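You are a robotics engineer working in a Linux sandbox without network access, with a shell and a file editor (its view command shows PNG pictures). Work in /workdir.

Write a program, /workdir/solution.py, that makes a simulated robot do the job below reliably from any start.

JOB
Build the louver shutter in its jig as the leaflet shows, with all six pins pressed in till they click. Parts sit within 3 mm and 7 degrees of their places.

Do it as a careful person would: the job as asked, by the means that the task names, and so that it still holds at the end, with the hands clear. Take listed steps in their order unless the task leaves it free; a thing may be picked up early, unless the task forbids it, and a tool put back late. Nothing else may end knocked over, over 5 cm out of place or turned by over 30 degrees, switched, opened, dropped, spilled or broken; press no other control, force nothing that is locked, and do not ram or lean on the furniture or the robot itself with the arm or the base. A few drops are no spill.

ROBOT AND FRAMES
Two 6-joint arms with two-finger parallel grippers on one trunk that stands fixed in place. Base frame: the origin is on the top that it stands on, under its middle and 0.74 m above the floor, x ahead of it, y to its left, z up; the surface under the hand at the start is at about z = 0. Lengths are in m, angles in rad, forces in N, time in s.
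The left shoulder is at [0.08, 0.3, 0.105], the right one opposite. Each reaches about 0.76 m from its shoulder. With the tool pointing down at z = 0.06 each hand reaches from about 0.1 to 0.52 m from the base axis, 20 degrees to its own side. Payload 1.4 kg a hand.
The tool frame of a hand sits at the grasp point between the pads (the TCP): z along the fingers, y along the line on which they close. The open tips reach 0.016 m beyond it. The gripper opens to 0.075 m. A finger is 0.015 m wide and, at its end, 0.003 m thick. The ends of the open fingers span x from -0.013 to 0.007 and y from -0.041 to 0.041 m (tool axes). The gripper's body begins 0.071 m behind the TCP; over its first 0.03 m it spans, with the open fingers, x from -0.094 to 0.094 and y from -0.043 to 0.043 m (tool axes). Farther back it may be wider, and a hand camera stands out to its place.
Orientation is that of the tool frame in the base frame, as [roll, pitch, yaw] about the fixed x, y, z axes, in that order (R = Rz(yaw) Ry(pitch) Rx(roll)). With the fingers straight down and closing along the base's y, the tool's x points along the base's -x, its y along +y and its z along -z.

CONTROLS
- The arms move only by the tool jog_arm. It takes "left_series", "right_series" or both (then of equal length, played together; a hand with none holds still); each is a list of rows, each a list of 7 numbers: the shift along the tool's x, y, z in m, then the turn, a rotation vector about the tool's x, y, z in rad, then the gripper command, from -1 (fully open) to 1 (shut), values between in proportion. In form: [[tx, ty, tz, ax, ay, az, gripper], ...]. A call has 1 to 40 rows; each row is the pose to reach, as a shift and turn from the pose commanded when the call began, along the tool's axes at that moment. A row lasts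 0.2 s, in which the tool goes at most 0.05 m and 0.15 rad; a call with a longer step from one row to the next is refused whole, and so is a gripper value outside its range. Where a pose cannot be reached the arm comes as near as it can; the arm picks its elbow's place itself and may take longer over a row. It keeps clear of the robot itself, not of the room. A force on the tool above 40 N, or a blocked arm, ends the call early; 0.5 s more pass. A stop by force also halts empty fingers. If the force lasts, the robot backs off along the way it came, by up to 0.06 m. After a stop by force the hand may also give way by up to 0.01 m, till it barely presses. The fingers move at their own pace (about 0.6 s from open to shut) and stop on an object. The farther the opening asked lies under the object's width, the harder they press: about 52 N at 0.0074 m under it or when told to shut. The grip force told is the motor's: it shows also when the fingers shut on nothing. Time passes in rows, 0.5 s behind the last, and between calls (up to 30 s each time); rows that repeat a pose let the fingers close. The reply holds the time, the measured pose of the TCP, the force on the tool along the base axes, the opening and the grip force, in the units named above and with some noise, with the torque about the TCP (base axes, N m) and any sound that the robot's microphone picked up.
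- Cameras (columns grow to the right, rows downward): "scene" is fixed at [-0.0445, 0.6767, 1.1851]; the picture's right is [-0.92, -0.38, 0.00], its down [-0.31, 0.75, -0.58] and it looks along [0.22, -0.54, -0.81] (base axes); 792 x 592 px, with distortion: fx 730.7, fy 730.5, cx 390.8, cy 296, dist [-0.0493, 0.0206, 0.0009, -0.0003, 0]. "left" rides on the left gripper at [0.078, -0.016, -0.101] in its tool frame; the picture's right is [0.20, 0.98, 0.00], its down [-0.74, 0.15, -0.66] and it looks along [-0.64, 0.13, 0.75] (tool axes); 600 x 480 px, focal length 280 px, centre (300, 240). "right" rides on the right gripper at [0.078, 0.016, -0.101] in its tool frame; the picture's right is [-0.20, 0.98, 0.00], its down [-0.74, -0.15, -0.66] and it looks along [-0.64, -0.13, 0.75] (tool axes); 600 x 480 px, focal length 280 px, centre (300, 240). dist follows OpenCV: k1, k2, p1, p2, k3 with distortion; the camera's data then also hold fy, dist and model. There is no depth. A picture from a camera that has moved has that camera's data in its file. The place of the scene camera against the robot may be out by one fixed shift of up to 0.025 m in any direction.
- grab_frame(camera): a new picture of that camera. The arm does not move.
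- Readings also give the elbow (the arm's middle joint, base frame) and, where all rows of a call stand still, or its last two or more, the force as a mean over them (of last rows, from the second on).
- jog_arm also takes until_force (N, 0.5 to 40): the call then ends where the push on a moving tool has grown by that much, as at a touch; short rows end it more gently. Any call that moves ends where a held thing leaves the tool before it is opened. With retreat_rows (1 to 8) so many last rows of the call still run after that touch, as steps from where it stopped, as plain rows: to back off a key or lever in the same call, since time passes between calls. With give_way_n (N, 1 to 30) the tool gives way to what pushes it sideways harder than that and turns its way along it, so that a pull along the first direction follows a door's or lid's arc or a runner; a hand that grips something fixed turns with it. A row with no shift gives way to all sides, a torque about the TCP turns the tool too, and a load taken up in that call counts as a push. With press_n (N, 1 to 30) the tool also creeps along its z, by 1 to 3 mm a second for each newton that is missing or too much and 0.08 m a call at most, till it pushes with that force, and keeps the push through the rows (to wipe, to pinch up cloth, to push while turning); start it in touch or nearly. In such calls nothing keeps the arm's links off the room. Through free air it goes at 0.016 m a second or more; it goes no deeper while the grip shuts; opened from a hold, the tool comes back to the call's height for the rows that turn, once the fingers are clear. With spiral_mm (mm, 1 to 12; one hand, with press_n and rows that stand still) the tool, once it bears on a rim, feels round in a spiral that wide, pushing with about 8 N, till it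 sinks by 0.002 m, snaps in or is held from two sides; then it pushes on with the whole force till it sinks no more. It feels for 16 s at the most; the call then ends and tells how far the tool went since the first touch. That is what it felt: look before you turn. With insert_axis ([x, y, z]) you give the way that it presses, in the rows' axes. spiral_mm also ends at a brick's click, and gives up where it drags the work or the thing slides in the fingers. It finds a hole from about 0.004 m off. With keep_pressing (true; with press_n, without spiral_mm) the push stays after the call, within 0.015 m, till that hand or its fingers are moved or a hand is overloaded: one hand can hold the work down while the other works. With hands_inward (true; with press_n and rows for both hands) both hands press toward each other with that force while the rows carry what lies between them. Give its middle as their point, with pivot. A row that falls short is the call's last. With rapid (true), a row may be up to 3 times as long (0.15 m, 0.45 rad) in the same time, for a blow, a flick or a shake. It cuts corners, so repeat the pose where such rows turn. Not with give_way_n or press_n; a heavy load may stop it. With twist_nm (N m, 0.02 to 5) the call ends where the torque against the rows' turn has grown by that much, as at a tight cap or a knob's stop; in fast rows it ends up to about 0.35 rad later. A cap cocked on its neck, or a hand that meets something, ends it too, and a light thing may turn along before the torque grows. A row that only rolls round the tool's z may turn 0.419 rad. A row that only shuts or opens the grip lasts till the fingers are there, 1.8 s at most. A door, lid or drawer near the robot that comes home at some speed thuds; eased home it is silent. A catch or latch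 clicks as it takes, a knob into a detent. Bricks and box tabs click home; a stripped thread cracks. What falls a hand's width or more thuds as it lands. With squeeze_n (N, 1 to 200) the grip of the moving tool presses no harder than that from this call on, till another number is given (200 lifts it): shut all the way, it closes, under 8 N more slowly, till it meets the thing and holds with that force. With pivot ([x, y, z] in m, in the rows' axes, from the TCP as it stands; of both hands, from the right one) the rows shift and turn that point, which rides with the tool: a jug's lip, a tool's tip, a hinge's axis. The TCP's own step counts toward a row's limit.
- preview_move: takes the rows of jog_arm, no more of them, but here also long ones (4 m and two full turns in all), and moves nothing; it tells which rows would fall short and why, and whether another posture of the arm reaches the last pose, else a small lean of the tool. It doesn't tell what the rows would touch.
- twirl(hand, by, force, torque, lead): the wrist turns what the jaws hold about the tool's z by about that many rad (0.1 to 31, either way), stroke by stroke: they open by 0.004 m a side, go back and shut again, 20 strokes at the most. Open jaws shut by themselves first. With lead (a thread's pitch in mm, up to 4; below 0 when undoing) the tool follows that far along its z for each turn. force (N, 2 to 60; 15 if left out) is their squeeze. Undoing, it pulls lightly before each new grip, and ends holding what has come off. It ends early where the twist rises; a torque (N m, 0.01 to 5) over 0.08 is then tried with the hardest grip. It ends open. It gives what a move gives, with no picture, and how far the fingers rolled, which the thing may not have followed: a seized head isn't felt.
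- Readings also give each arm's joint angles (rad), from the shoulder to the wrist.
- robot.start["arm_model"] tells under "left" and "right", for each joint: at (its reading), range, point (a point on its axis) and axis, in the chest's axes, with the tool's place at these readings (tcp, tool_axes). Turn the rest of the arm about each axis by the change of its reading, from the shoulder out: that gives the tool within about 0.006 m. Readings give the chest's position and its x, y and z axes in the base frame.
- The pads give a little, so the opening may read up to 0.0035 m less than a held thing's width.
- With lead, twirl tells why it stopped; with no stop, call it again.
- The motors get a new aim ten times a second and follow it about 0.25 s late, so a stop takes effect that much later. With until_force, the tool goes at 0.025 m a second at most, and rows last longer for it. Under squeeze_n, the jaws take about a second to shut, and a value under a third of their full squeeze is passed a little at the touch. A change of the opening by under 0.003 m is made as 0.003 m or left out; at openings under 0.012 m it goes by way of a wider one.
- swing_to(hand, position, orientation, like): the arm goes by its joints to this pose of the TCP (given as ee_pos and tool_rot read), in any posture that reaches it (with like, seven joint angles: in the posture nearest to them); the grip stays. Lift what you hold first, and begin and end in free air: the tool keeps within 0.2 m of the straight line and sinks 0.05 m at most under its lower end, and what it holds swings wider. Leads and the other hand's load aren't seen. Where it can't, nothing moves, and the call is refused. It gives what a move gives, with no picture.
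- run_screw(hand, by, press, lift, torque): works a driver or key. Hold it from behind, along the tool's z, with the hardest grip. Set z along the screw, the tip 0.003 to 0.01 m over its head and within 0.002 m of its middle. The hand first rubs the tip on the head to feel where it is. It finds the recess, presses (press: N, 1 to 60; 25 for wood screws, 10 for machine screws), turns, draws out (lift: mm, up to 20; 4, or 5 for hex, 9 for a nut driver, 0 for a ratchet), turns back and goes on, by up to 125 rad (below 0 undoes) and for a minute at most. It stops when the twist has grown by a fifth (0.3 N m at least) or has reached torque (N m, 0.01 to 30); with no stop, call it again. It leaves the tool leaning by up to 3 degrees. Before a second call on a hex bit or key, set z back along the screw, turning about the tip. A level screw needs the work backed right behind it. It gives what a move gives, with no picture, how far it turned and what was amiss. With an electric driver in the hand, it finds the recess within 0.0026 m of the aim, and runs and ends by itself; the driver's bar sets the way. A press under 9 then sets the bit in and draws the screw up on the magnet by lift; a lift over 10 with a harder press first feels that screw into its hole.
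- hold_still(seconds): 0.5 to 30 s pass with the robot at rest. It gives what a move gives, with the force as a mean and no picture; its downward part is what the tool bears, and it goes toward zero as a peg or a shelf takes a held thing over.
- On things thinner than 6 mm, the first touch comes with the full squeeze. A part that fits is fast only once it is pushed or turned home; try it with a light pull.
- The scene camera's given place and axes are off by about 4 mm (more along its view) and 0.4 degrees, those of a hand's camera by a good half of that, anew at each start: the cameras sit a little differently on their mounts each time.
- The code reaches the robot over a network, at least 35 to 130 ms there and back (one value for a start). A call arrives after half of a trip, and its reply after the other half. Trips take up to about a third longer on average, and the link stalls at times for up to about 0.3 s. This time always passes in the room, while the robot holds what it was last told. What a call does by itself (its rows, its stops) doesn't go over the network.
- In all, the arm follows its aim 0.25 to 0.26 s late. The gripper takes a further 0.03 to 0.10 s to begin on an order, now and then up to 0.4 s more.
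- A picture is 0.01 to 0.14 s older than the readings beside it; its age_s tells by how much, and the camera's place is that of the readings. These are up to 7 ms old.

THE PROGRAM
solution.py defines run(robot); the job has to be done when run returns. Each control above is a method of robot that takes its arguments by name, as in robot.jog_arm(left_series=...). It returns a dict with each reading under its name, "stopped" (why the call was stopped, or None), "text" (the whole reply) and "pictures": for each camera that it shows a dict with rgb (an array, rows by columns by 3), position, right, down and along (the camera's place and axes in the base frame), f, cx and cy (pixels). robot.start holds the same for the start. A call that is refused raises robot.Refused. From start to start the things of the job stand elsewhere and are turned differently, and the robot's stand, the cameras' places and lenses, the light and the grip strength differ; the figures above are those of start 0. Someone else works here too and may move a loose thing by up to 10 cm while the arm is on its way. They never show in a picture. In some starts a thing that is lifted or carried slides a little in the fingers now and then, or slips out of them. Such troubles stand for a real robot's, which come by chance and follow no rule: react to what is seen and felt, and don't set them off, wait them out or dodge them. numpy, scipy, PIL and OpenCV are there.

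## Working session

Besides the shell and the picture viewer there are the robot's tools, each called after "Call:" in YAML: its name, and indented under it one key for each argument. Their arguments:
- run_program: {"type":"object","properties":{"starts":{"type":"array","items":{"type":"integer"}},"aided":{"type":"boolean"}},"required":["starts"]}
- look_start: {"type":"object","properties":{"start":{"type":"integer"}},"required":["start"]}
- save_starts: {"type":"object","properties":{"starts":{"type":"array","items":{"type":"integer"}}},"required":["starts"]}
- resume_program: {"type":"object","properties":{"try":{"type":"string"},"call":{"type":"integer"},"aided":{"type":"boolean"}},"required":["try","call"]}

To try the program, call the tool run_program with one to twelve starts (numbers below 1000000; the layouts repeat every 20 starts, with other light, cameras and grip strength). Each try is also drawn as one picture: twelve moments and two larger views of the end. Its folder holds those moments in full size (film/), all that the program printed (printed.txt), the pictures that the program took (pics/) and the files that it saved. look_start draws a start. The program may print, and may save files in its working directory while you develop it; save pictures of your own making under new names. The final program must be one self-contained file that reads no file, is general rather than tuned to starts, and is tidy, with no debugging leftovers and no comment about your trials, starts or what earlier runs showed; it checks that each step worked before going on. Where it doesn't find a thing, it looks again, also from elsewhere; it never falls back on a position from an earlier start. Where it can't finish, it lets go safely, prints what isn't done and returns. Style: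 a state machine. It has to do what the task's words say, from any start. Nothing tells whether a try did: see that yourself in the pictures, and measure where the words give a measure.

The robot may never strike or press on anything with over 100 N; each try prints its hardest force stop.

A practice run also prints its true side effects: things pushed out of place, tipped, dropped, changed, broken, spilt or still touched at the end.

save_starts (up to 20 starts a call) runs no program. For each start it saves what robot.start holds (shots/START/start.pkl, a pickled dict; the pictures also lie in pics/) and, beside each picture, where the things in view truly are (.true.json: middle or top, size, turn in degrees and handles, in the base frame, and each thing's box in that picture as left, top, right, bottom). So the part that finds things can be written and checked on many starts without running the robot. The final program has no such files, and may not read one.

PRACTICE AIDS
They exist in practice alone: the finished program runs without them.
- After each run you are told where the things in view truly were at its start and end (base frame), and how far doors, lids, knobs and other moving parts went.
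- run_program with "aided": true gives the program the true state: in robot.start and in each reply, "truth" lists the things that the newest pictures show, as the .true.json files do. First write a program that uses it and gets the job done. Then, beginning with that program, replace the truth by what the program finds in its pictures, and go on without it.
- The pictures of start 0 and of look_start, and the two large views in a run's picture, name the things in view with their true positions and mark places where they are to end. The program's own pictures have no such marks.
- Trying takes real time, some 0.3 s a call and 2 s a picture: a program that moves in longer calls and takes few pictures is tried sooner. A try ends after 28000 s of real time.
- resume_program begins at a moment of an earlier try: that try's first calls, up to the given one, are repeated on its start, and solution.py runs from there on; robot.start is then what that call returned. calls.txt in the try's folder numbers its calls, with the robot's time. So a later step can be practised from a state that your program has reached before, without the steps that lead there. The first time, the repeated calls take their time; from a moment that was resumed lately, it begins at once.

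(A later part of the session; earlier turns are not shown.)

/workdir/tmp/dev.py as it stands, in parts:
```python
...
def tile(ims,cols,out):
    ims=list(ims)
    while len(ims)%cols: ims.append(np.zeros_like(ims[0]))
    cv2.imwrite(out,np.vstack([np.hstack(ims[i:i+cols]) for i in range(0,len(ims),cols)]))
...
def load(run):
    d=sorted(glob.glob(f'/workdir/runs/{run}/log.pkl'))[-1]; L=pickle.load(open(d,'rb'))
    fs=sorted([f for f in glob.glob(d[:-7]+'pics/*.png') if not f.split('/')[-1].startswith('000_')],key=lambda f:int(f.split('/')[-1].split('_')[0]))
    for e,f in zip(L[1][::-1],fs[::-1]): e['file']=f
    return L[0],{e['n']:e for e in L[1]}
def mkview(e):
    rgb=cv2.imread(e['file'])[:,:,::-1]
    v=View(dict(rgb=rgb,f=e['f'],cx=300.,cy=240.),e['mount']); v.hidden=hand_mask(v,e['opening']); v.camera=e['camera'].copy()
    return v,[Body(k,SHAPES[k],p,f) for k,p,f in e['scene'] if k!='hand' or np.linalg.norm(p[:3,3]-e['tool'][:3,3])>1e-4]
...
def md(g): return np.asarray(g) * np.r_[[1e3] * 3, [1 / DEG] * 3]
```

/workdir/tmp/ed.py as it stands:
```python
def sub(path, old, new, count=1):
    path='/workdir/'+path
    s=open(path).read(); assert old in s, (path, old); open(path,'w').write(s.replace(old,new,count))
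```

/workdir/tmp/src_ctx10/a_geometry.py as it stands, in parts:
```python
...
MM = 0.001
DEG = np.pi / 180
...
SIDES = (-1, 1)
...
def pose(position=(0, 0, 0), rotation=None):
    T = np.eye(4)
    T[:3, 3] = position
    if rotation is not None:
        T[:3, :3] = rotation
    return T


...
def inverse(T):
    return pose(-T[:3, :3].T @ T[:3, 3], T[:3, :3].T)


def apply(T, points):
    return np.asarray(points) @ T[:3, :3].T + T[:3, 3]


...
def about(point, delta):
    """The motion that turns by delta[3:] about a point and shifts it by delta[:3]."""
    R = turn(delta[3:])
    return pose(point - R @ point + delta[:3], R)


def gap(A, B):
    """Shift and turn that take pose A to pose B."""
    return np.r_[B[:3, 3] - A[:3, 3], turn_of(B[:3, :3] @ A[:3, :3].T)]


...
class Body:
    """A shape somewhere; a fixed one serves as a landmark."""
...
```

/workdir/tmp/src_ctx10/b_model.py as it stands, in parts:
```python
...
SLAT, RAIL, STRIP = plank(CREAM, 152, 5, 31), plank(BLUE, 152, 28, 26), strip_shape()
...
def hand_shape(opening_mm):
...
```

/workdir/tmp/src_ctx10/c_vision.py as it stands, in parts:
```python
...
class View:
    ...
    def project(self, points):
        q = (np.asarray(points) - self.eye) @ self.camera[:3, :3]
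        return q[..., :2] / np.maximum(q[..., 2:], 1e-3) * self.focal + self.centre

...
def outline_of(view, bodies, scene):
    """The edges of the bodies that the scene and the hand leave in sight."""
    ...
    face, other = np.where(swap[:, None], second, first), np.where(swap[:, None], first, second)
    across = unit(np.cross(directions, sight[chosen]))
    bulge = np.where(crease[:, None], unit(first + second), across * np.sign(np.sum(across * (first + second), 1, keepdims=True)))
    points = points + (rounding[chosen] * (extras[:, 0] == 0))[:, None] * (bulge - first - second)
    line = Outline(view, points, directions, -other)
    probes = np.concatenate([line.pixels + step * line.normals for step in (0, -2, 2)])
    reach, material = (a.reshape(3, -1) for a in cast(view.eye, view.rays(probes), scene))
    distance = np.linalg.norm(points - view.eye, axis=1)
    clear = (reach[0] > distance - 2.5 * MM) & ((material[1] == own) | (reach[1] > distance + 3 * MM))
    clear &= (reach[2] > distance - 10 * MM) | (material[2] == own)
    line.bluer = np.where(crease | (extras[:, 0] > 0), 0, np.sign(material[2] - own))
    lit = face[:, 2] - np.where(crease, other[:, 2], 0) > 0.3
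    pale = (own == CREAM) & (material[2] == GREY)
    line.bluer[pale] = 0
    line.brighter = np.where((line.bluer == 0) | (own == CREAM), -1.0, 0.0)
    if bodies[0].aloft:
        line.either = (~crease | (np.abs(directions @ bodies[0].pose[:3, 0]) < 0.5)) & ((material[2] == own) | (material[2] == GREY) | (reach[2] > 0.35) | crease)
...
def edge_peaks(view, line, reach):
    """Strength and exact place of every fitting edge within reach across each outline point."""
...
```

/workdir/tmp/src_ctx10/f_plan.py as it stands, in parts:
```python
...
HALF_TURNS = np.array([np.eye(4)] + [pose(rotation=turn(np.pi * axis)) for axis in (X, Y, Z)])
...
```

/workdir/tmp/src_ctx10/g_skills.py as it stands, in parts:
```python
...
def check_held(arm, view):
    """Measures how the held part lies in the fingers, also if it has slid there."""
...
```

View /workdir/tmp/a.png

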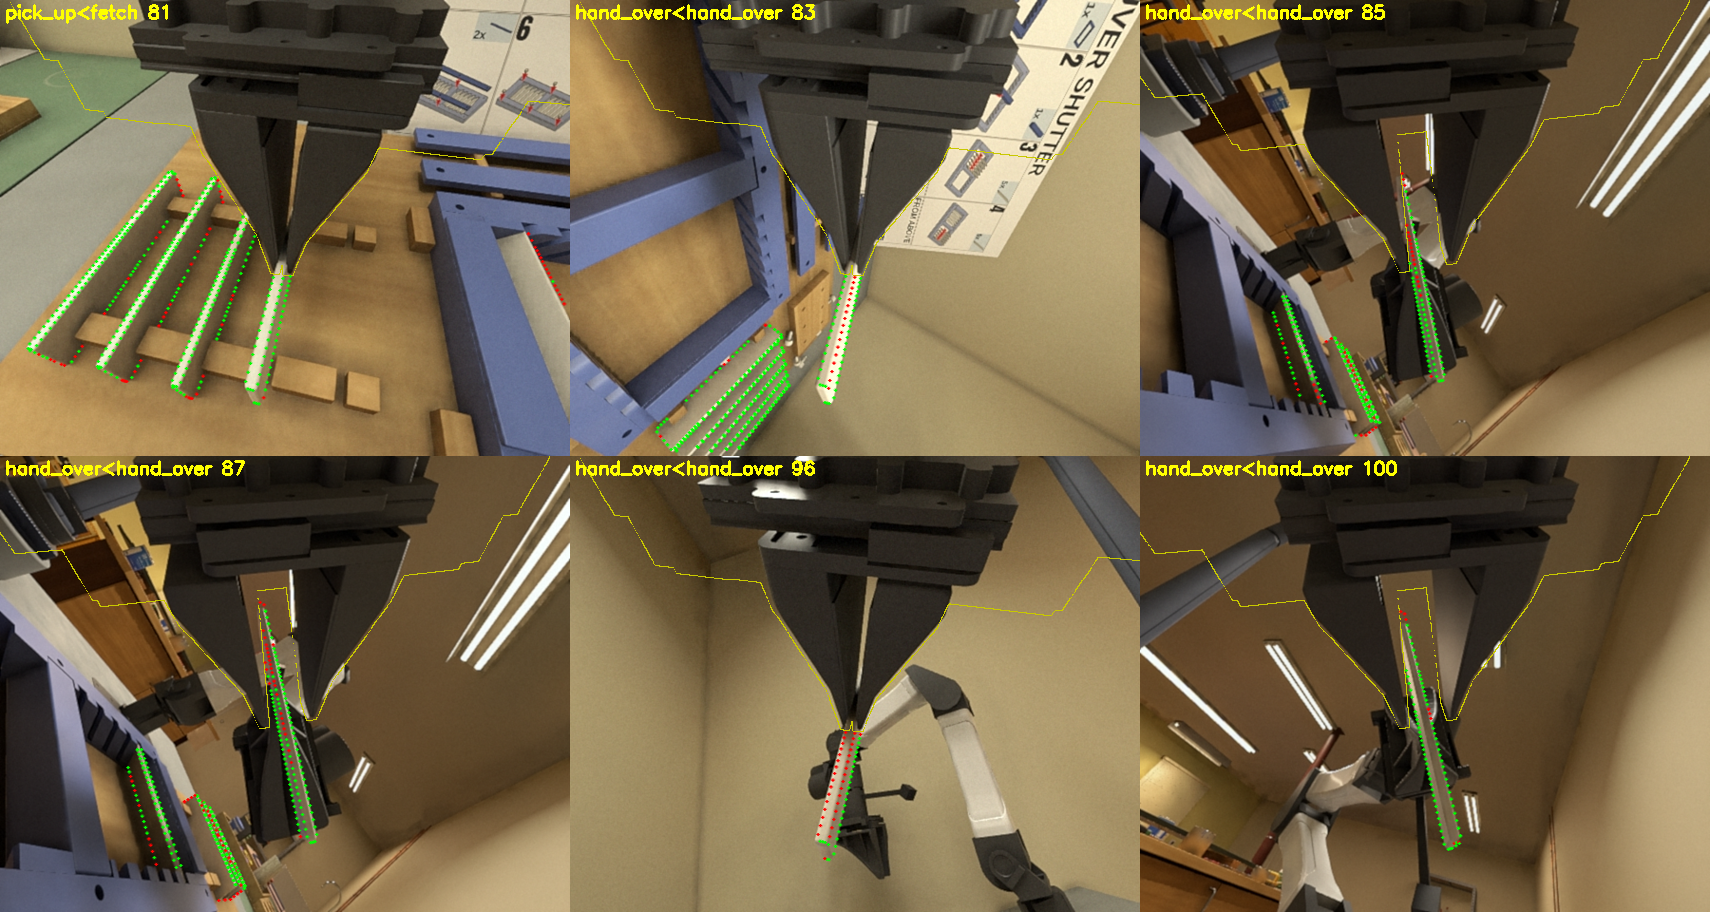

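```bash
cd /workdir/tmp; cat > j1.py <<'E'
import re,glob,sys
import numpy as np
for d in sorted(glob.glob('/workdir/runs/02[2356]_*')):
    L=open(d+'/log.txt').read().split('\n'); last=''
    for l in L:
        if ' orient ' in l: last=' '.join(l.split()[1:3])[:22]
        m=re.match(r'(\d+)\s+(\w+) held ok (.*) \[(.*)\]',l)
        if m and m[2] in sys.argv[1].split(','):
            g=np.array(m[4].split(),float)
            if abs(g[0])>2.5 or abs(g[2])>2 or abs(g[4])>float(sys.argv[2]): print(d[-11:],m[1],m[2],last,'|',m[3],'| x %.1f z %.1f tilt %.1f'%(g[0],g[2],g[4]))
E
python j1.py rail,strip 2.5; echo; python j1.py slat 3 | wc -l;  python j1.py slat 3 | cut -c1-120
```

```text
022_start11 39 rail l check<approach<rail< | 58 0.78 43 / 68 0.93 73 | x 0.2 z -2.7 tilt -0.7
022_start14 164 strip l pick_up<pick_up<fetc | 71 0.76 49 / 84 0.87 68 | x -11.4 z 4.5 tilt 0.9
022_start14 197 strip r check<approach<strip | 70 0.93 63 / 68 0.96 62 | x 1.9 z -2.1 tilt 0.4
/022_start7 37 strip r pick_up<pick_up<fetc | 66 0.70 38 / 84 0.86 61 | x -15.7 z 6.4 tilt 0.9
/022_start7 39 strip r check<approach<strip | 84 0.87 65 / 94 1.00 89 | x 14.6 z -5.8 tilt -1.0
023_start20 323 strip r pick_up<pick_up<fetc | 71 0.76 49 / 82 0.90 73 | x -6.5 z 1.8 tilt 0.4
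023_start20 325 strip r check<approach<strip | 79 0.87 66 / 89 0.96 81 | x 7.4 z -3.1 tilt -0.5
023_start20 339 strip r pick_up<pick_up<fetc | 69 0.75 47 / 84 0.91 73 | x -7.1 z 3.5 tilt 0.4
023_start24 308 strip l pick_up<pick_up<fetc | 73 0.75 49 / 85 0.88 70 | x -11.4 z 3.7 tilt 0.8
023_start24 310 strip l check<approach<strip | 81 0.85 54 / 93 0.97 79 | x 11.2 z -4.5 tilt -0.8
023_start26 344 strip r check<approach<strip | 83 0.87 75 / 84 0.88 77 | x 1.5 z -2.6 tilt 0.1
023_start27 320 strip r pick_up<pick_up<fetc | 74 0.76 46 / 85 0.88 68 | x -15.1 z 6.1 tilt 0.9
023_start27 326 strip r check<approach<strip | 80 0.82 55 / 84 0.87 68 | x 5.6 z -0.4 tilt -0.2
023_start27 345 strip r pick_up<pick_up<fetc | 68 0.73 45 / 79 0.88 67 | x -9.7 z 3.2 tilt -0.1
023_start30 34 rail l pick_up<pick_up<fetc | 72 0.99 76 / 72 0.99 79 | x -0.0 z -2.2 tilt 1.0
023_start30 349 strip l pick_up<pick_up<fetc | 64 0.67 32 / 81 0.85 64 | x -9.5 z 4.3 tilt 0.4
023_start30 361 strip l check<approach<strip | 78 0.83 55 / 86 0.91 72 | x 8.1 z -4.3 tilt -0.5
025_start27 36 strip r pick_up<pick_up<fetc | 91 0.98 109 / 91 0.98 106 | x -2.3 z -2.2 tilt -0.4
026_start32 38 rail l check<approach<rail< | 49 0.64 23 / 62 0.83 54 | x 0.2 z -3.1 tilt -1.7
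026_start36 356 strip r pick_up<fetch | 82 0.94 88 / 81 0.93 89 | x -2.6 z -1.7 tilt -0.2
026_start36 377 strip l check<approach<strip | 81 0.92 83 / 89 0.97 112 | x -2.3 z 2.1 tilt -0.1
026_start40 361 strip r pick_up<fetch | 81 0.93 97 / 83 0.93 98 | x -2.5 z -3.6 tilt -0.2
026_start53 39 rail l check<approach<rail< | 59 0.82 40 / 67 0.92 74 | x 0.1 z -2.5 tilt -0.9

58
022_start12 192 slat r check<slat<fit<fit | 34 0.83 28 / 40 1.00 48 | x -1.0 z 4.5 tilt -0.6
022_start14 91 slat r pick_up<pick_up<fetc | 28 0.67 11 / 39 0.97 44 | x -2.3 z 2.5 tilt -5.3
022_start14 147 slat r check<approach<slat< | 28 0.76 26 / 38 1.00 41 | x -0.9 z 2.8 tilt -3.1
022_start15 67 slat r check<approach<slat< | 37 0.79 22 / 43 0.90 42 | x -0.6 z 4.1 tilt 0.1
022_start15 99 slat r check<approach<slat< | 31 0.65 18 / 41 0.84 30 | x 1.4 z 3.9 tilt -0.9
022_start15 101 slat r check<approach<slat< | 44 0.90 31 / 45 0.90 44 | x -2.3 z 2.8 tilt 1.3
/022_start2 113 slat r check<slat<fit<fit | 28 0.76 18 / 37 1.00 37 | x 0.3 z 3.8 tilt -3.9
/022_start8 91 slat r check<approach<slat< | 37 0.88 39 / 44 1.00 55 | x -0.9 z 5.0 tilt -0.3
023_start20 86 slat l hand_over<hand_over | 46 0.73 40 | x -1.4 z 8.2 tilt 0.1
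023_start20 204 slat r check<slat<fit<fit | 32 0.80 8 / 35 0.90 25 | x -2.7 z -0.7 tilt -4.1
023_start20 209 slat r check<approach<slat< | 37 0.80 11 / 44 0.88 42 | x 2.7 z 0.6 tilt 4.2
023_start20 283 slat r check<approach<slat< | 35 0.76 14 / 39 0.81 26 | x 2.7 z 0.3 tilt -5.0
023_start21 53 slat l hand_over<hand_over | 43 0.73 12 | x 0.8 z -7.4 tilt -1.3
023_start23 85 slat l hand_over<hand_over | 44 0.73 34 | x -1.0 z 6.1 tilt -0.1
023_start23 204 slat r check<slat<fit<fit | 35 0.88 13 / 35 0.95 30 | x -3.2 z -0.5 tilt -4.3
023_start23 209 slat r check<approach<slat< | 42 0.88 14 / 42 0.81 28 | x 3.2 z 0.8 tilt 4.2
023_start24 283 slat r check<approach<slat< | 35 0.71 17 / 40 0.91 30 | x 0.4 z -2.1 tilt -6.8
023_start25 220 slat r check<slat<fit<fit | 37 0.93 32 / 37 0.95 34 | x 2.6 z 0.1 tilt -0.6
023_start26 203 slat r check<slat<fit<fit | 35 0.83 14 / 37 0.93 29 | x -2.8 z -0.4 tilt -3.9
023_start34 116 slat l hand_over<hand_over | 45 0.74 34 | x -1.3 z 8.6 tilt 2.9
023_start34 165 slat r check<slat<fit<fit | 42 0.82 23 / 43 0.90 31 | x 3.0 z 0.1 tilt -2.1
023_start34 193 slat l hand_over<hand_over | 18 0.37 -27 / 33 0.73 19 | x 3.1 z 15.1 tilt 14.0
026_start22 83 slat l hand_over<hand_over | 44 0.72 31 | x -1.4 z 9.1 tilt 2.8
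026_start31 153 slat l pick_up<fetch | 60 0.87 63 / 65 0.92 80 | x 1.9 z 1.9 tilt 5.9
026_start32 192 slat l hand_over<hand_over | 35 0.83 26 / 42 0.91 38 | x 0.5 z -0.6 tilt -3.1
026_start36 64 slat l hand_over<hand_over | 43 0.75 30 | x 0.9 z -7.5 tilt -0.9
026_start36 96 slat l hand_over<hand_over | 44 0.76 21 | x 0.6 z -4.5 tilt 1.9
026_start36 117 slat r check<slat<fit<fit | 39 0.95 37 / 36 0.92 30 | x 2.9 z 0.2 tilt -0.1
026_start36 215 slat r check<approach<slat< | 29 0.59 12 / 48 0.84 36 | x 3.7 z 0.5 tilt 4.9
026_start36 219 slat r check<slat<fit<fit | 21 0.50 -6 / 32 0.86 27 | x -5.3 z -2.1 tilt -11.3
026_start36 224 slat r check<approach<slat< | 35 0.74 11 / 36 0.86 23 | x 0.9 z -1.8 tilt -5.5
026_start37 73 slat r check<approach<slat< | 38 0.78 10 / 40 0.85 24 | x -3.1 z -0.2 tilt -3.2
026_start37 77 slat r check<slat<fit<fit | 29 0.72 9 / 45 0.87 39 | x 7.0 z 1.6 tilt 7.9
026_start37 84 slat r check<approach<slat< | 29 0.51 -15 / 40 0.74 17 | x -3.1 z 3.3 tilt 10.9
026_start37 119 slat l hand_over<hand_over | 46 0.72 38 | x -0.8 z 6.6 tilt -0.0
026_start37 142 slat r check<slat<fit<fit | 25 0.62 -2 / 39 0.76 26 | x 1.6 z 1.4 tilt 7.6
026_start37 153 slat r check<slat<fit<fit | 27 0.66 15 / 29 0.60 5 | x -0.1 z 0.0 tilt 4.6
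026_start37 163 slat r check<slat<fit<fit | 22 0.58 6 / 24 0.60 -1 | x -0.2 z -0.1 tilt 4.0
026_start37 192 slat r check<approach<slat< | 42 0.76 12 / 44 0.81 29 | x 3.2 z -0.5 tilt -1.3
026_start37 195 slat r check<approach<slat< | 40 0.75 8 / 45 0.82 28 | x -3.3 z 1.2 tilt 1.2
026_start37 198 slat r check<slat<fit<fit | 32 0.60 -5 / 40 0.67 23 | x 2.9 z -0.3 tilt 2.9
026_start37 203 slat r check<approach<slat< | 38 0.66 7 / 46 0.78 37 | x -3.0 z 1.0 tilt -0.1
026_start37 215 slat r check<approach<slat< | 48 0.76 12 / 48 0.77 33 | x 3.6 z -1.0 tilt -0.8
026_start37 218 slat r check<slat<fit<fit | 39 0.67 -5 / 43 0.68 3 | x 0.5 z -0.4 tilt 4.3
026_start40 116 slat l hand_over<hand_over | 42 0.70 24 | x -0.7 z 4.8 tilt -2.6
026_start40 267 slat r check<approach<slat< | 40 0.82 15 / 41 0.85 30 | x -1.4 z 0.2 tilt -4.8
026_start40 280 slat r check<approach<slat< | 35 0.67 14 / 47 0.92 43 | x 9.1 z -0.4 tilt 11.3
026_start40 286 slat r check<slat<fit<fit | 45 0.96 40 / 47 0.98 52 | x -9.3 z 2.2 tilt -7.5
026_start45 59 slat l hand_over<hand_over | 44 0.71 36 | x -0.8 z 5.0 tilt -0.5
026_start45 94 slat l hand_over<hand_over | 47 0.73 38 | x -0.7 z 3.8 tilt -0.9
026_start45 210 slat r check<slat<fit<fit | 33 0.82 11 / 35 0.95 29 | x -3.2 z -0.6 tilt -4.5
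026_start45 215 slat r check<approach<slat< | 40 0.85 19 / 44 0.85 37 | x 3.2 z 0.9 tilt 4.5
026_start45 221 slat r check<slat<fit<fit | 33 0.82 14 / 36 0.92 29 | x 2.5 z -1.5 tilt -3.8
026_start45 226 slat r check<approach<slat< | 39 0.80 17 / 42 0.88 31 | x -2.9 z -0.4 tilt -2.7
026_start45 251 slat r check<slat<fit<fit | 35 0.88 25 / 37 0.93 32 | x 2.8 z 0.2 tilt -0.3
026_start46 84 slat l hand_over<hand_over | 44 0.73 38 | x -1.1 z 6.1 tilt 0.1
026_start53 81 slat r check<slat<fit<fit | 37 0.90 32 / 39 0.93 32 | x 3.2 z 0.2 tilt -0.1
026_start53 174 slat r check<approach<slat< | 43 0.88 36 / 44 0.92 42 | x 3.0 z -0.0 tilt -0.9
```

```bash
cd /workdir/tmp; export OMP_NUM_THREADS=1; cat > hb.py <<'E'
# held slat benchmark: hb.py part nparts [perturb]
from dev import *
rng=np.random.default_rng(1)
class A: pass
class G: spot='sides'
def params(T):   # slat in tool: along, depth, tilt
    best=max((T@H for H in HALF_TURNS),key=lambda M:-M[0,0]-M[2,2])
    return best
def groups(run):
    V=load(run)[1]; out=[]; cur=[]
    for n,e in V.items():
        held=0.002<e['opening']<0.0052 and any(k=='slat' and np.linalg.norm(p[:3,3]-e['tool'][:3,3])<0.06 for k,p,_ in e['scene'])
        if held and cur and cur[-1]['h']==e['h'] and not e['tag'].startswith('pick'): cur.append(e)
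        elif held:
            if cur: out.append(cur)
            cur=[e]
        elif cur and e['h']==cur[-1]['h']: out.append(cur); cur=[]
    return out+[cur]*bool(cur)
def cases(runs):
    for run in runs:
        for g in groups(run):
            Ts=[]
            for e in g:
                p=min((p for k,p,_ in e['scene'] if k=='slat'),key=lambda p:np.linalg.norm(p[:3,3]-e['tool'][:3,3])); Ts.append(params(inverse(e['tool'])@p))
            ref=Ts[0] if g[0]['tag'].startswith('pick') or len(g)<3 else Ts[np.argmin([sum(np.abs(md(gap(a,b))).sum() for b in Ts) for a in Ts])]
            for i,e in enumerate(g): yield run,e,ref
def setup(e,ref):
    v,S=mkview(e); st=min((b for b in S if b.kind=='slat'),key=lambda b:np.linalg.norm(b.pose[:3,3]-e['tool'][:3,3])); st.aloft=True
    a=A(); a.tool=e['tool']; a.held=st; a.hand=Body('hand',hand_shape(4),e['tool']); a.scene=S+[a.hand]; a.play=1.3; a.hold=lambda b,h:None; a.grip=G
    st.pose=e['tool']@ref
    return v,S,st,a
def ends(p0,p):
    d=apply(inverse(p0)@p,np.outer((76,-76),X)*MM)/MM
    return np.array([d[:,0].mean(),d[0,2],d[1,2]])
RUNS=[d.split('/')[-1] for d in sorted(glob.glob('/workdir/runs/026_*')+glob.glob('/workdir/runs/023_start2[0346]')+glob.glob('/workdir/runs/023_start34'))]
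if __name__=='__main__':
    k,m=int(sys.argv[1]),int(sys.argv[2]); per=len(sys.argv)>3; rows=[]
    lb=locate_body; last=[]
    def locate_body(*a,**kw): last.append(lb(*a,**kw)); return last[-1]
    import dev; dev.locate_body=locate_body
    for run,e,ref in cases(RUNS[k::m]):
        v,S,st,a=setup(e,ref); p0=st.pose; last.clear()
        ok=check_held(a,v); p1=st.pose; r=dict(run=run[4:],n=e['n'],h=e['h'][0],tag=e['tag'][:10],ok=ok,d=ends(p0,p1),m=[(x.count,round(x.share,2),round(x.merit)) for x in last])
        if per:
            sl=np.r_[rng.normal()*4*MM*p0[:3,0]+rng.normal()*0.7*MM*p0[:3,2],rng.normal()*3.5*DEG*p0[:3,1]]
            st.pose=about(apply(e['tool'],10*MM*Z),sl)@p1; a.play=1.3; r['p']=ends(p1,st.pose); last.clear(); r['ok2']=check_held(a,v); r['e']=ends(p1,st.pose); r['m2']=[(x.count,round(x.share,2),round(x.merit)) for x in last]
        rows.append(r)
    pickle.dump(rows,open('hb%d.pkl'%k,'wb'))
E
cat > hs.py <<'E'
import pickle,numpy as np,sys
np.set_printoptions(precision=1,suppress=True,linewidth=200)
R=sum((pickle.load(open('hb%d.pkl'%k,'rb')) for k in (0,1)),[])
for key in sorted({(r['h'],r['tag']) for r in R}):
    S=[r for r in R if (r['h'],r['tag'])==key]; D=np.array([r['d'] for r in S]); sh=np.array([r['m'][0][1] for r in S])
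    s='%s %-10s n=%3d fail %2d mean %s sd %s big %2d share p5/50 %.2f %.2f'%(*key,len(S),sum(not r['ok'] for r in S),D.mean(0),D.std(0),(np.abs(D)>(2.5,3,4)).any(1).sum(),*np.percentile(sh,(5,50)))
    if 'e' in S[0]:
        E=np.array([r['e'] for r in S]); s+=' | fail %2d rms %s big %d'%(sum(not r['ok2'] for r in S),np.sqrt((E**2).mean(0)),(np.abs(E)>(2.5,3,4)).any(1).sum())
    print(s)
if len(sys.argv)>1:
    for r in R:
        if sys.argv[1]=='u' and (not r['ok'] or (np.abs(r['d'])>(2.5,3,4)).any()): print(r['run'],r['n'],r['h'],r['tag'],r['ok'],r['d'],r['m'])
        if sys.argv[1]=='p' and (not r['ok2'] or (np.abs(r['e'])>(2.5,3,4)).any()): print(r['run'],r['n'],r['h'],r['tag'],r['ok2'],r['p'],r['e'],r['m'],r['m2'])
E
time (python hb.py 0 2 p & python hb.py 1 2 p; wait); python hs.py
```

```text
l hand_over< n= 85 fail  8 mean [ 0.3 -1.5  0. ] sd [0.4 2.9 2.4] big 14 share p5/50 0.48 0.76 | fail 12 rms [2.5 2.9 1.7] big 30
l pick_up<fe n= 57 fail  0 mean [ 0.   0.1 -0. ] sd [0.  0.1 0.1] big  0 share p5/50 0.92 0.98 | fail  0 rms [0.1 1.2 0.8] big 2
l pick_up<pi n= 25 fail  0 mean [ 0.   0.1 -0. ] sd [0.  0.1 0.1] big  0 share p5/50 0.94 0.98 | fail  0 rms [0.1 0.7 0.5] big 0
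r check<appr n=358 fail  0 mean [-0.1  0.5 -0.7] sd [1.3 3.  2.1] big 33 share p5/50 0.65 0.85 | fail  0 rms [2.2 3.9 2.7] big 142
r check<slat n=179 fail  2 mean [-0.   1.1 -1.1] sd [1.9 2.4 1.9] big 17 share p5/50 0.64 0.95 | fail  2 rms [2.1 4.1 2.4] big 87
r pick_up<fe n= 57 fail  0 mean [ 0. -0. -0.] sd [0.1 0.2 0.2] big  0 share p5/50 0.91 0.98 | fail  0 rms [0.3 1.8 1.2] big 3
r pick_up<pi n= 26 fail  0 mean [-0. -0.  0.] sd [0.  0.1 0.2] big  0 share p5/50 0.97 1.00 | fail  0 rms [0.6 2.2 1. ] big 4
r put_down<f n=  1 fail  0 mean [ 0.5 -3.9  4.5] sd [0. 0. 0.] big  1 share p5/50 0.56 0.56 | fail  0 rms [1.1 5.7 4.8] big 1
r put_down<p n=  1 fail  0 mean [ -5.2 -18.3  18.4] sd [0. 0. 0.] big  1 share p5/50 0.21 0.21 | fail  0 rms [0.  0.7 0.1] big 0
real	1m57.694s
user	3m39.654s
sys	0m0.655s
```

```bash
cd /workdir/tmp; export OMP_NUM_THREADS=1; cat > z2.py <<'E'
from hb import *
# z2.py cols run:calls : refit from the reference, zoom on the visible part of the slat
ims=[]
for arg in sys.argv[2:]:
    run,ns=arg.split(':'); ns=list(map(int,ns.split(',')))
    for _,e,ref in cases([run]):
        if e['n'] not in ns: continue
        v,S,P,a=setup(e,ref); p0=P.pose; ok=check_held(a,v)
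        end=min((apply(P.pose,s*76*MM*X) for s in SIDES),key=lambda p:np.linalg.norm(p-v.eye)); c=v.project(end).astype(int)+(0,32)
        line=outline_of(v,[P],S); w=edge_peaks(v,line,1)[0].max(1); sc=5
        H,W=70,28; c=np.clip(c,(W,H),v.size-(W,H)-1)
        im=cv2.resize(v.rgb[c[1]-H:c[1]+H,c[0]-W:c[0]+W,::-1].astype(np.uint8),None,fx=sc,fy=sc,interpolation=cv2.INTER_CUBIC)
        for p,k in zip(line.pixels,w): cv2.circle(im,tuple(int(x) for x in ((p-c+(W,H)+.5)*sc-.5)*8),11,(0,170,0) if k>0.15 else (0,0,255),-1,cv2.LINE_AA,3)
        im=im[::-1,::-1].copy(); cv2.putText(im,'%s:%d %s'%(run[-2:],e['n'],np.round(ends(p0,P.pose),1)),(3,14),0,0.5,(0,255,255),1); ims.append(im)
tile(ims,int(sys.argv[1]),'a.png')
E
cat > e1.py <<'E'
from ed import sub
sub('src/c_vision.py','''    clear = (reach[0] > distance - 2.5 * MM) & ((material[1] == own) | (reach[1] > distance + 3 * MM))''','''    clear = (reach[0] > distance - 2.5 * MM) | (material[0] == own) & (bodies[0].aloft and bodies[0].shape is SLAT)
    clear &= (material[1] == own) | (reach[1] > distance + 3 * MM)''')
E
python e1.py; rm -f a.png; python z2.py 6 026_start37:73,77,84 026_start45:210,215 026_start22:83
```

```text
(no output)
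```

View /workdir/tmp/a.png

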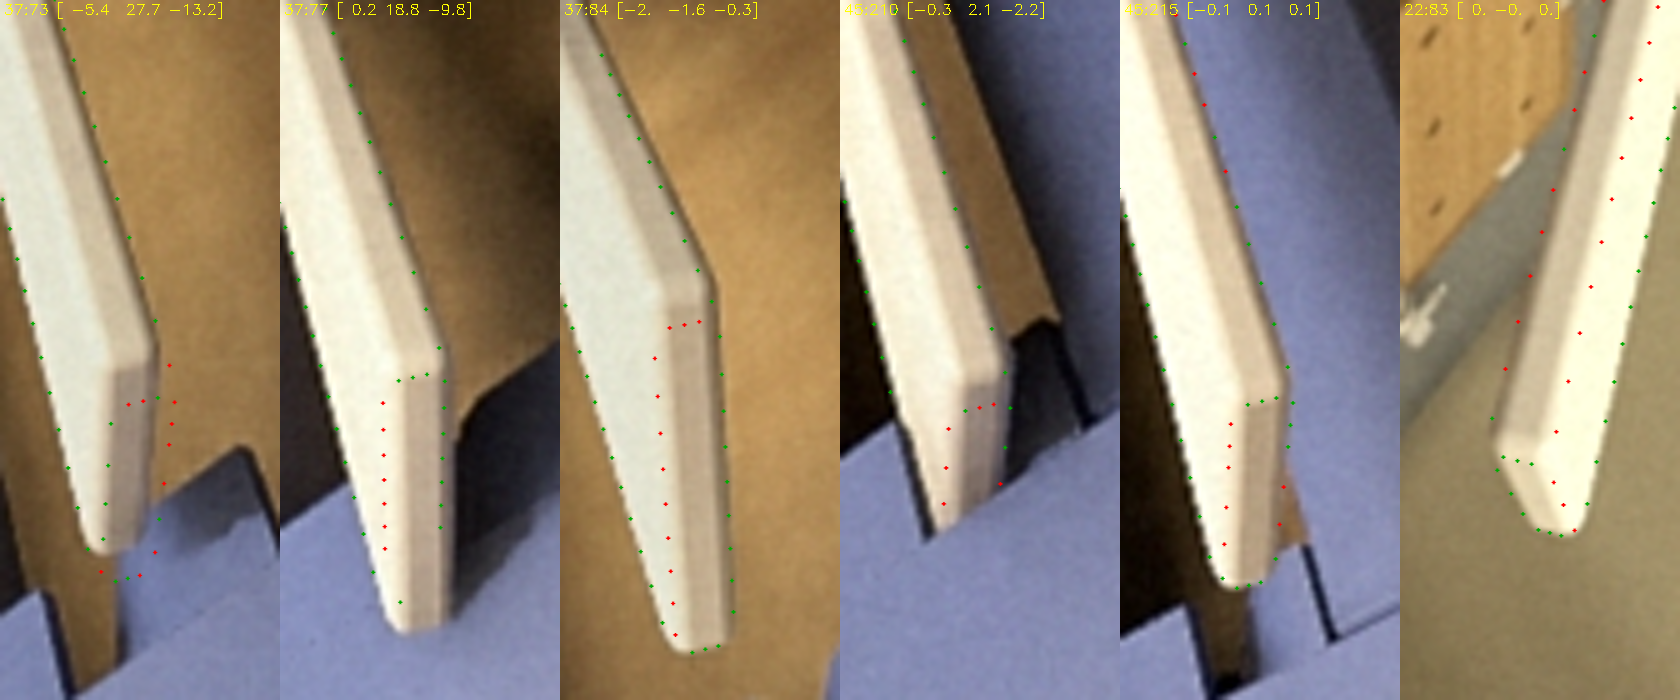

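```bash
cd /workdir/tmp; export OMP_NUM_THREADS=1; cat > e1.py <<'E'
from ed import sub
sub('src/c_vision.py','''    clear = (reach[0] > distance - 2.5 * MM) | (material[0] == own) & (bodies[0].aloft and bodies[0].shape is SLAT)
    clear &= (material[1] == own) | (reach[1] > distance + 3 * MM)''','''    clear = reach[0] > distance - 2.5 * MM
    if bodies[0].aloft and bodies[0].shape is SLAT:         # where the shading changes on its bevels depends on the light
        clear = (clear | (material[0] == own)) & (~crease | (np.abs(directions @ bodies[0].pose[:3, 1]) > 0.5))
    clear &= (material[1] == own) | (reach[1] > distance + 3 * MM)''')
E
python e1.py; time (python hb.py 0 2 p & python hb.py 1 2 p; wait); python hs.py u
```

```text
l hand_over< n= 85 fail  0 mean [ 0.2 -0.4  0.2] sd [0.2 1.4 1.2] big  5 share p5/50 0.69 0.89 | fail  0 rms [0.3 2.4 1.4] big 18
l pick_up<fe n= 57 fail  0 mean [0.  0.1 0. ] sd [0.  0.1 0.1] big  0 share p5/50 0.94 0.98 | fail  0 rms [0.1 1.  0.7] big 1
l pick_up<pi n= 25 fail  0 mean [ 0.   0.1 -0. ] sd [0.  0.1 0. ] big  0 share p5/50 0.96 0.98 | fail  0 rms [0.1 0.8 0.5] big 0
r check<appr n=358 fail  0 mean [-0.   0.3 -0.5] sd [0.5 3.1 2.1] big 31 share p5/50 0.65 0.87 | fail  0 rms [1.1 3.2 2.1] big 97
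r check<slat n=179 fail  0 mean [-0.   0.6 -0.8] sd [1.7 3.2 2.3] big 14 share p5/50 0.73 0.95 | fail  0 rms [2.5 4.2 2.4] big 83
r pick_up<fe n= 57 fail  0 mean [ 0. -0. -0.] sd [0.1 0.2 0.2] big  0 share p5/50 0.96 0.98 | fail  0 rms [0.3 1.  0.7] big 0
r pick_up<pi n= 26 fail  0 mean [-0. -0.  0.] sd [0.  0.1 0.1] big  0 share p5/50 0.96 0.98 | fail  0 rms [0.2 1.1 0.7] big 1
r put_down<f n=  1 fail  0 mean [ -0.5 -11.    9. ] sd [0. 0. 0.] big  1 share p5/50 0.73 0.73 | fail  0 rms [0.3 1.9 0.4] big 0
r put_down<p n=  1 fail  0 mean [ -2.3 -22.   14.2] sd [0. 0. 0.] big  1 share p5/50 0.32 0.32 | fail  0 rms [0.4 0.1 0.3] big 0
start20 164 r check<appr True [ 0.1 -3.1  1.6] [(45, 0.92, 35), (45, 0.92, 44)]
start20 166 r check<appr True [ 0.2 -3.3  1.7] [(47, 0.96, 45), (47, 0.96, 49)]
start20 283 r check<appr True [-2.7  6.3 -6.9] [(38, 0.76, 12), (39, 0.81, 26)]
start20 287 r check<appr True [-2.8  5.8 -6.6] [(41, 0.82, 18), (41, 0.85, 31)]
start24 161 r check<appr True [ 0.3  3.4 -3. ] [(38, 0.78, 24), (39, 0.8, 28)]
start24 210 r check<appr True [-0.9  9.7 -6.5] [(33, 0.73, 10), (35, 0.8, 26)]
start24 264 r check<appr True [-0.4  4.2 -3.4] [(36, 0.78, 21), (39, 0.85, 31)]
start34 160 r check<appr True [-1.3 -4.   1.6] [(47, 0.96, 48), (48, 0.98, 59)]
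start34 162 r check<appr True [-1.2 -3.7  1.5] [(48, 0.98, 53), (48, 0.98, 60)]
start34 165 r check<slat True [-0.5  3.8 -3.7] [(45, 0.92, 41), (44, 0.92, 44)]
start32 242 r check<appr True [-0.1  3.1 -2.7] [(36, 0.78, 27), (37, 0.8, 33)]
start36 82 r check<slat True [-1.6 -3.6  2.1] [(34, 0.89, 32), (38, 0.97, 45)]
start36 226 r check<appr True [-0.5  3.2 -2.1] [(44, 0.96, 51), (43, 0.98, 50)]
start39 205 r check<slat True [ 2.7  6.6 -4.5] [(35, 0.88, 21), (35, 0.92, 33)]
start39 218 r check<appr True [-0.3  3.3 -2.9] [(36, 0.78, 20), (35, 0.8, 28)]
start45 210 r check<slat True [ 3.   6.9 -4.6] [(34, 0.87, 20), (36, 0.97, 33)]
start45 306 r check<slat True [-1.2  6.6 -4.8] [(34, 0.89, 17), (35, 0.97, 30)]
start53 61 l hand_over< True [ 0.1 -3.3  2.4] [(44, 0.96, 38), (45, 0.98, 50)]
start53 174 r check<appr True [ 2.8 -0.9  0.8] [(48, 1.0, 65), (48, 1.0, 68)]
start53 176 r check<appr True [ 2.8 -0.7  0.6] [(48, 1.0, 59), (48, 1.0, 61)]
start53 263 r check<appr True [-0.2  3.1 -2.7] [(39, 0.85, 26), (39, 0.87, 35)]
start26 166 r check<appr True [-1.4 -4.1  1.7] [(47, 0.98, 43), (48, 0.98, 53)]
start26 169 r check<appr True [-1.3 -3.9  1.6] [(44, 0.92, 37), (46, 0.94, 45)]
start26 200 r check<appr True [-2.5 -6.4  3.9] [(41, 0.84, 29), (43, 0.88, 46)]
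start26 211 r check<appr True [-2.4 -6.4  3.7] [(45, 0.92, 37), (46, 0.94, 56)]
start26 313 r check<slat True [ 2.1 12.1 -8.7] [(31, 0.79, 11), (34, 0.89, 27)]
start31 53 l hand_over< True [ 0.1 -3.3  2.1] [(40, 0.87, 37), (44, 0.92, 53)]
start31 87 l hand_over< True [ 0.3 -3.4  2.1] [(37, 0.82, 33), (41, 0.89, 47)]
start37 59 l hand_over< True [ 0.3 -3.1  2. ] [(36, 0.8, 23), (40, 0.87, 43)]
start37 71 r check<appr True [ -3.2  26.4 -12.4] [(24, 0.51, -14), (46, 0.96, 59)]
start37 73 r check<appr True [ -3.1  26.6 -12.5] [(26, 0.54, -10), (46, 0.96, 64)]
start37 77 r check<slat True [ 0.2 18.6 -9.7] [(35, 0.73, 17), (43, 0.93, 45)]
start37 134 r check<appr True [  0.5  19.4 -11.6] [(18, 0.36, -15), (44, 0.92, 45)]
start37 139 r check<appr True [  0.7  20.  -11.9] [(20, 0.41, -12), (44, 0.92, 48)]
start37 142 r check<slat True [-0.2  8.7 -4.1] [(43, 0.88, 36), (47, 0.94, 64)]
start37 147 r check<appr True [ 0.3  5.7 -4.9] [(45, 0.92, 60), (46, 0.92, 56)]
start37 150 r check<appr True [ 0.4  5.8 -4.8] [(45, 0.92, 59), (47, 0.94, 57)]
start37 163 r check<slat True [ -2.8 -15.1  10.1] [(24, 0.57, 13), (34, 0.77, 30)]
start37 168 r check<appr True [-0.2 -5.4  5. ] [(43, 0.91, 43), (41, 0.91, 45)]
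start37 171 r check<appr True [-0.3 -5.8  5.1] [(38, 0.83, 37), (38, 0.83, 45)]
start37 174 r check<slat True [ -2.8 -22.3  14.3] [(20, 0.44, -10), (34, 0.76, 31)]
start37 179 r put_down<p True [ -2.3 -22.   14.2] [(15, 0.32, -18), (38, 0.78, 38)]
start37 203 r check<appr True [ 0.1 -3.2  3.2] [(41, 0.79, 50), (42, 0.81, 53)]
start37 208 r check<slat True [-0.3 -6.4  6.3] [(47, 0.89, 61), (46, 0.85, 54)]
start37 213 r check<appr True [-0.2 -8.3  6.2] [(33, 0.65, 13), (42, 0.79, 45)]
start37 218 r check<slat True [-0.6 -9.5  9.2] [(42, 0.82, 56), (32, 0.6, 7)]
start37 221 r put_down<f True [ -0.5 -11.    9. ] [(38, 0.73, 24), (47, 0.9, 64)]
start40 85 l hand_over< True [ 0.3 -3.3  2.1] [(34, 0.74, 26), (40, 0.87, 51)]
start40 254 r check<slat True [ 0.2  3.4 -3. ] [(35, 0.92, 24), (34, 0.94, 32)]
start40 274 r check<slat True [-21.   -3.8   3. ] [(42, 0.93, 30), (47, 0.96, 43)]
start40 280 r check<appr True [ -1.9 -13.6  13.5] [(44, 0.77, 26), (53, 0.93, 44)]
start40 282 r check<appr True [ -1.9 -16.8  16.5] [(46, 0.81, 25), (55, 0.95, 53)]
real	1m51.278s
user	3m28.584s
sys	0m0.366s
```

```bash
cd /workdir/tmp; export OMP_NUM_THREADS=1; sed -i 's/ok=check_held(a,v)$/ok=(check_held(a,v) if not os.environ.get("NEAR") else refine(a,v,P,[spread((2,0.3,0.8),(0.3,1.5,0.3),a.tool[:3,:3])],a.tool[:3,3],0.3))/; s/^from hb import \*/from hb import *\nimport os/' z2.py; rm -f a.png; NEAR=1 python z2.py 6 023_start20:283,164 023_start24:210,161 023_start26:200 026_start53:263
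```

```text
(no output)
```

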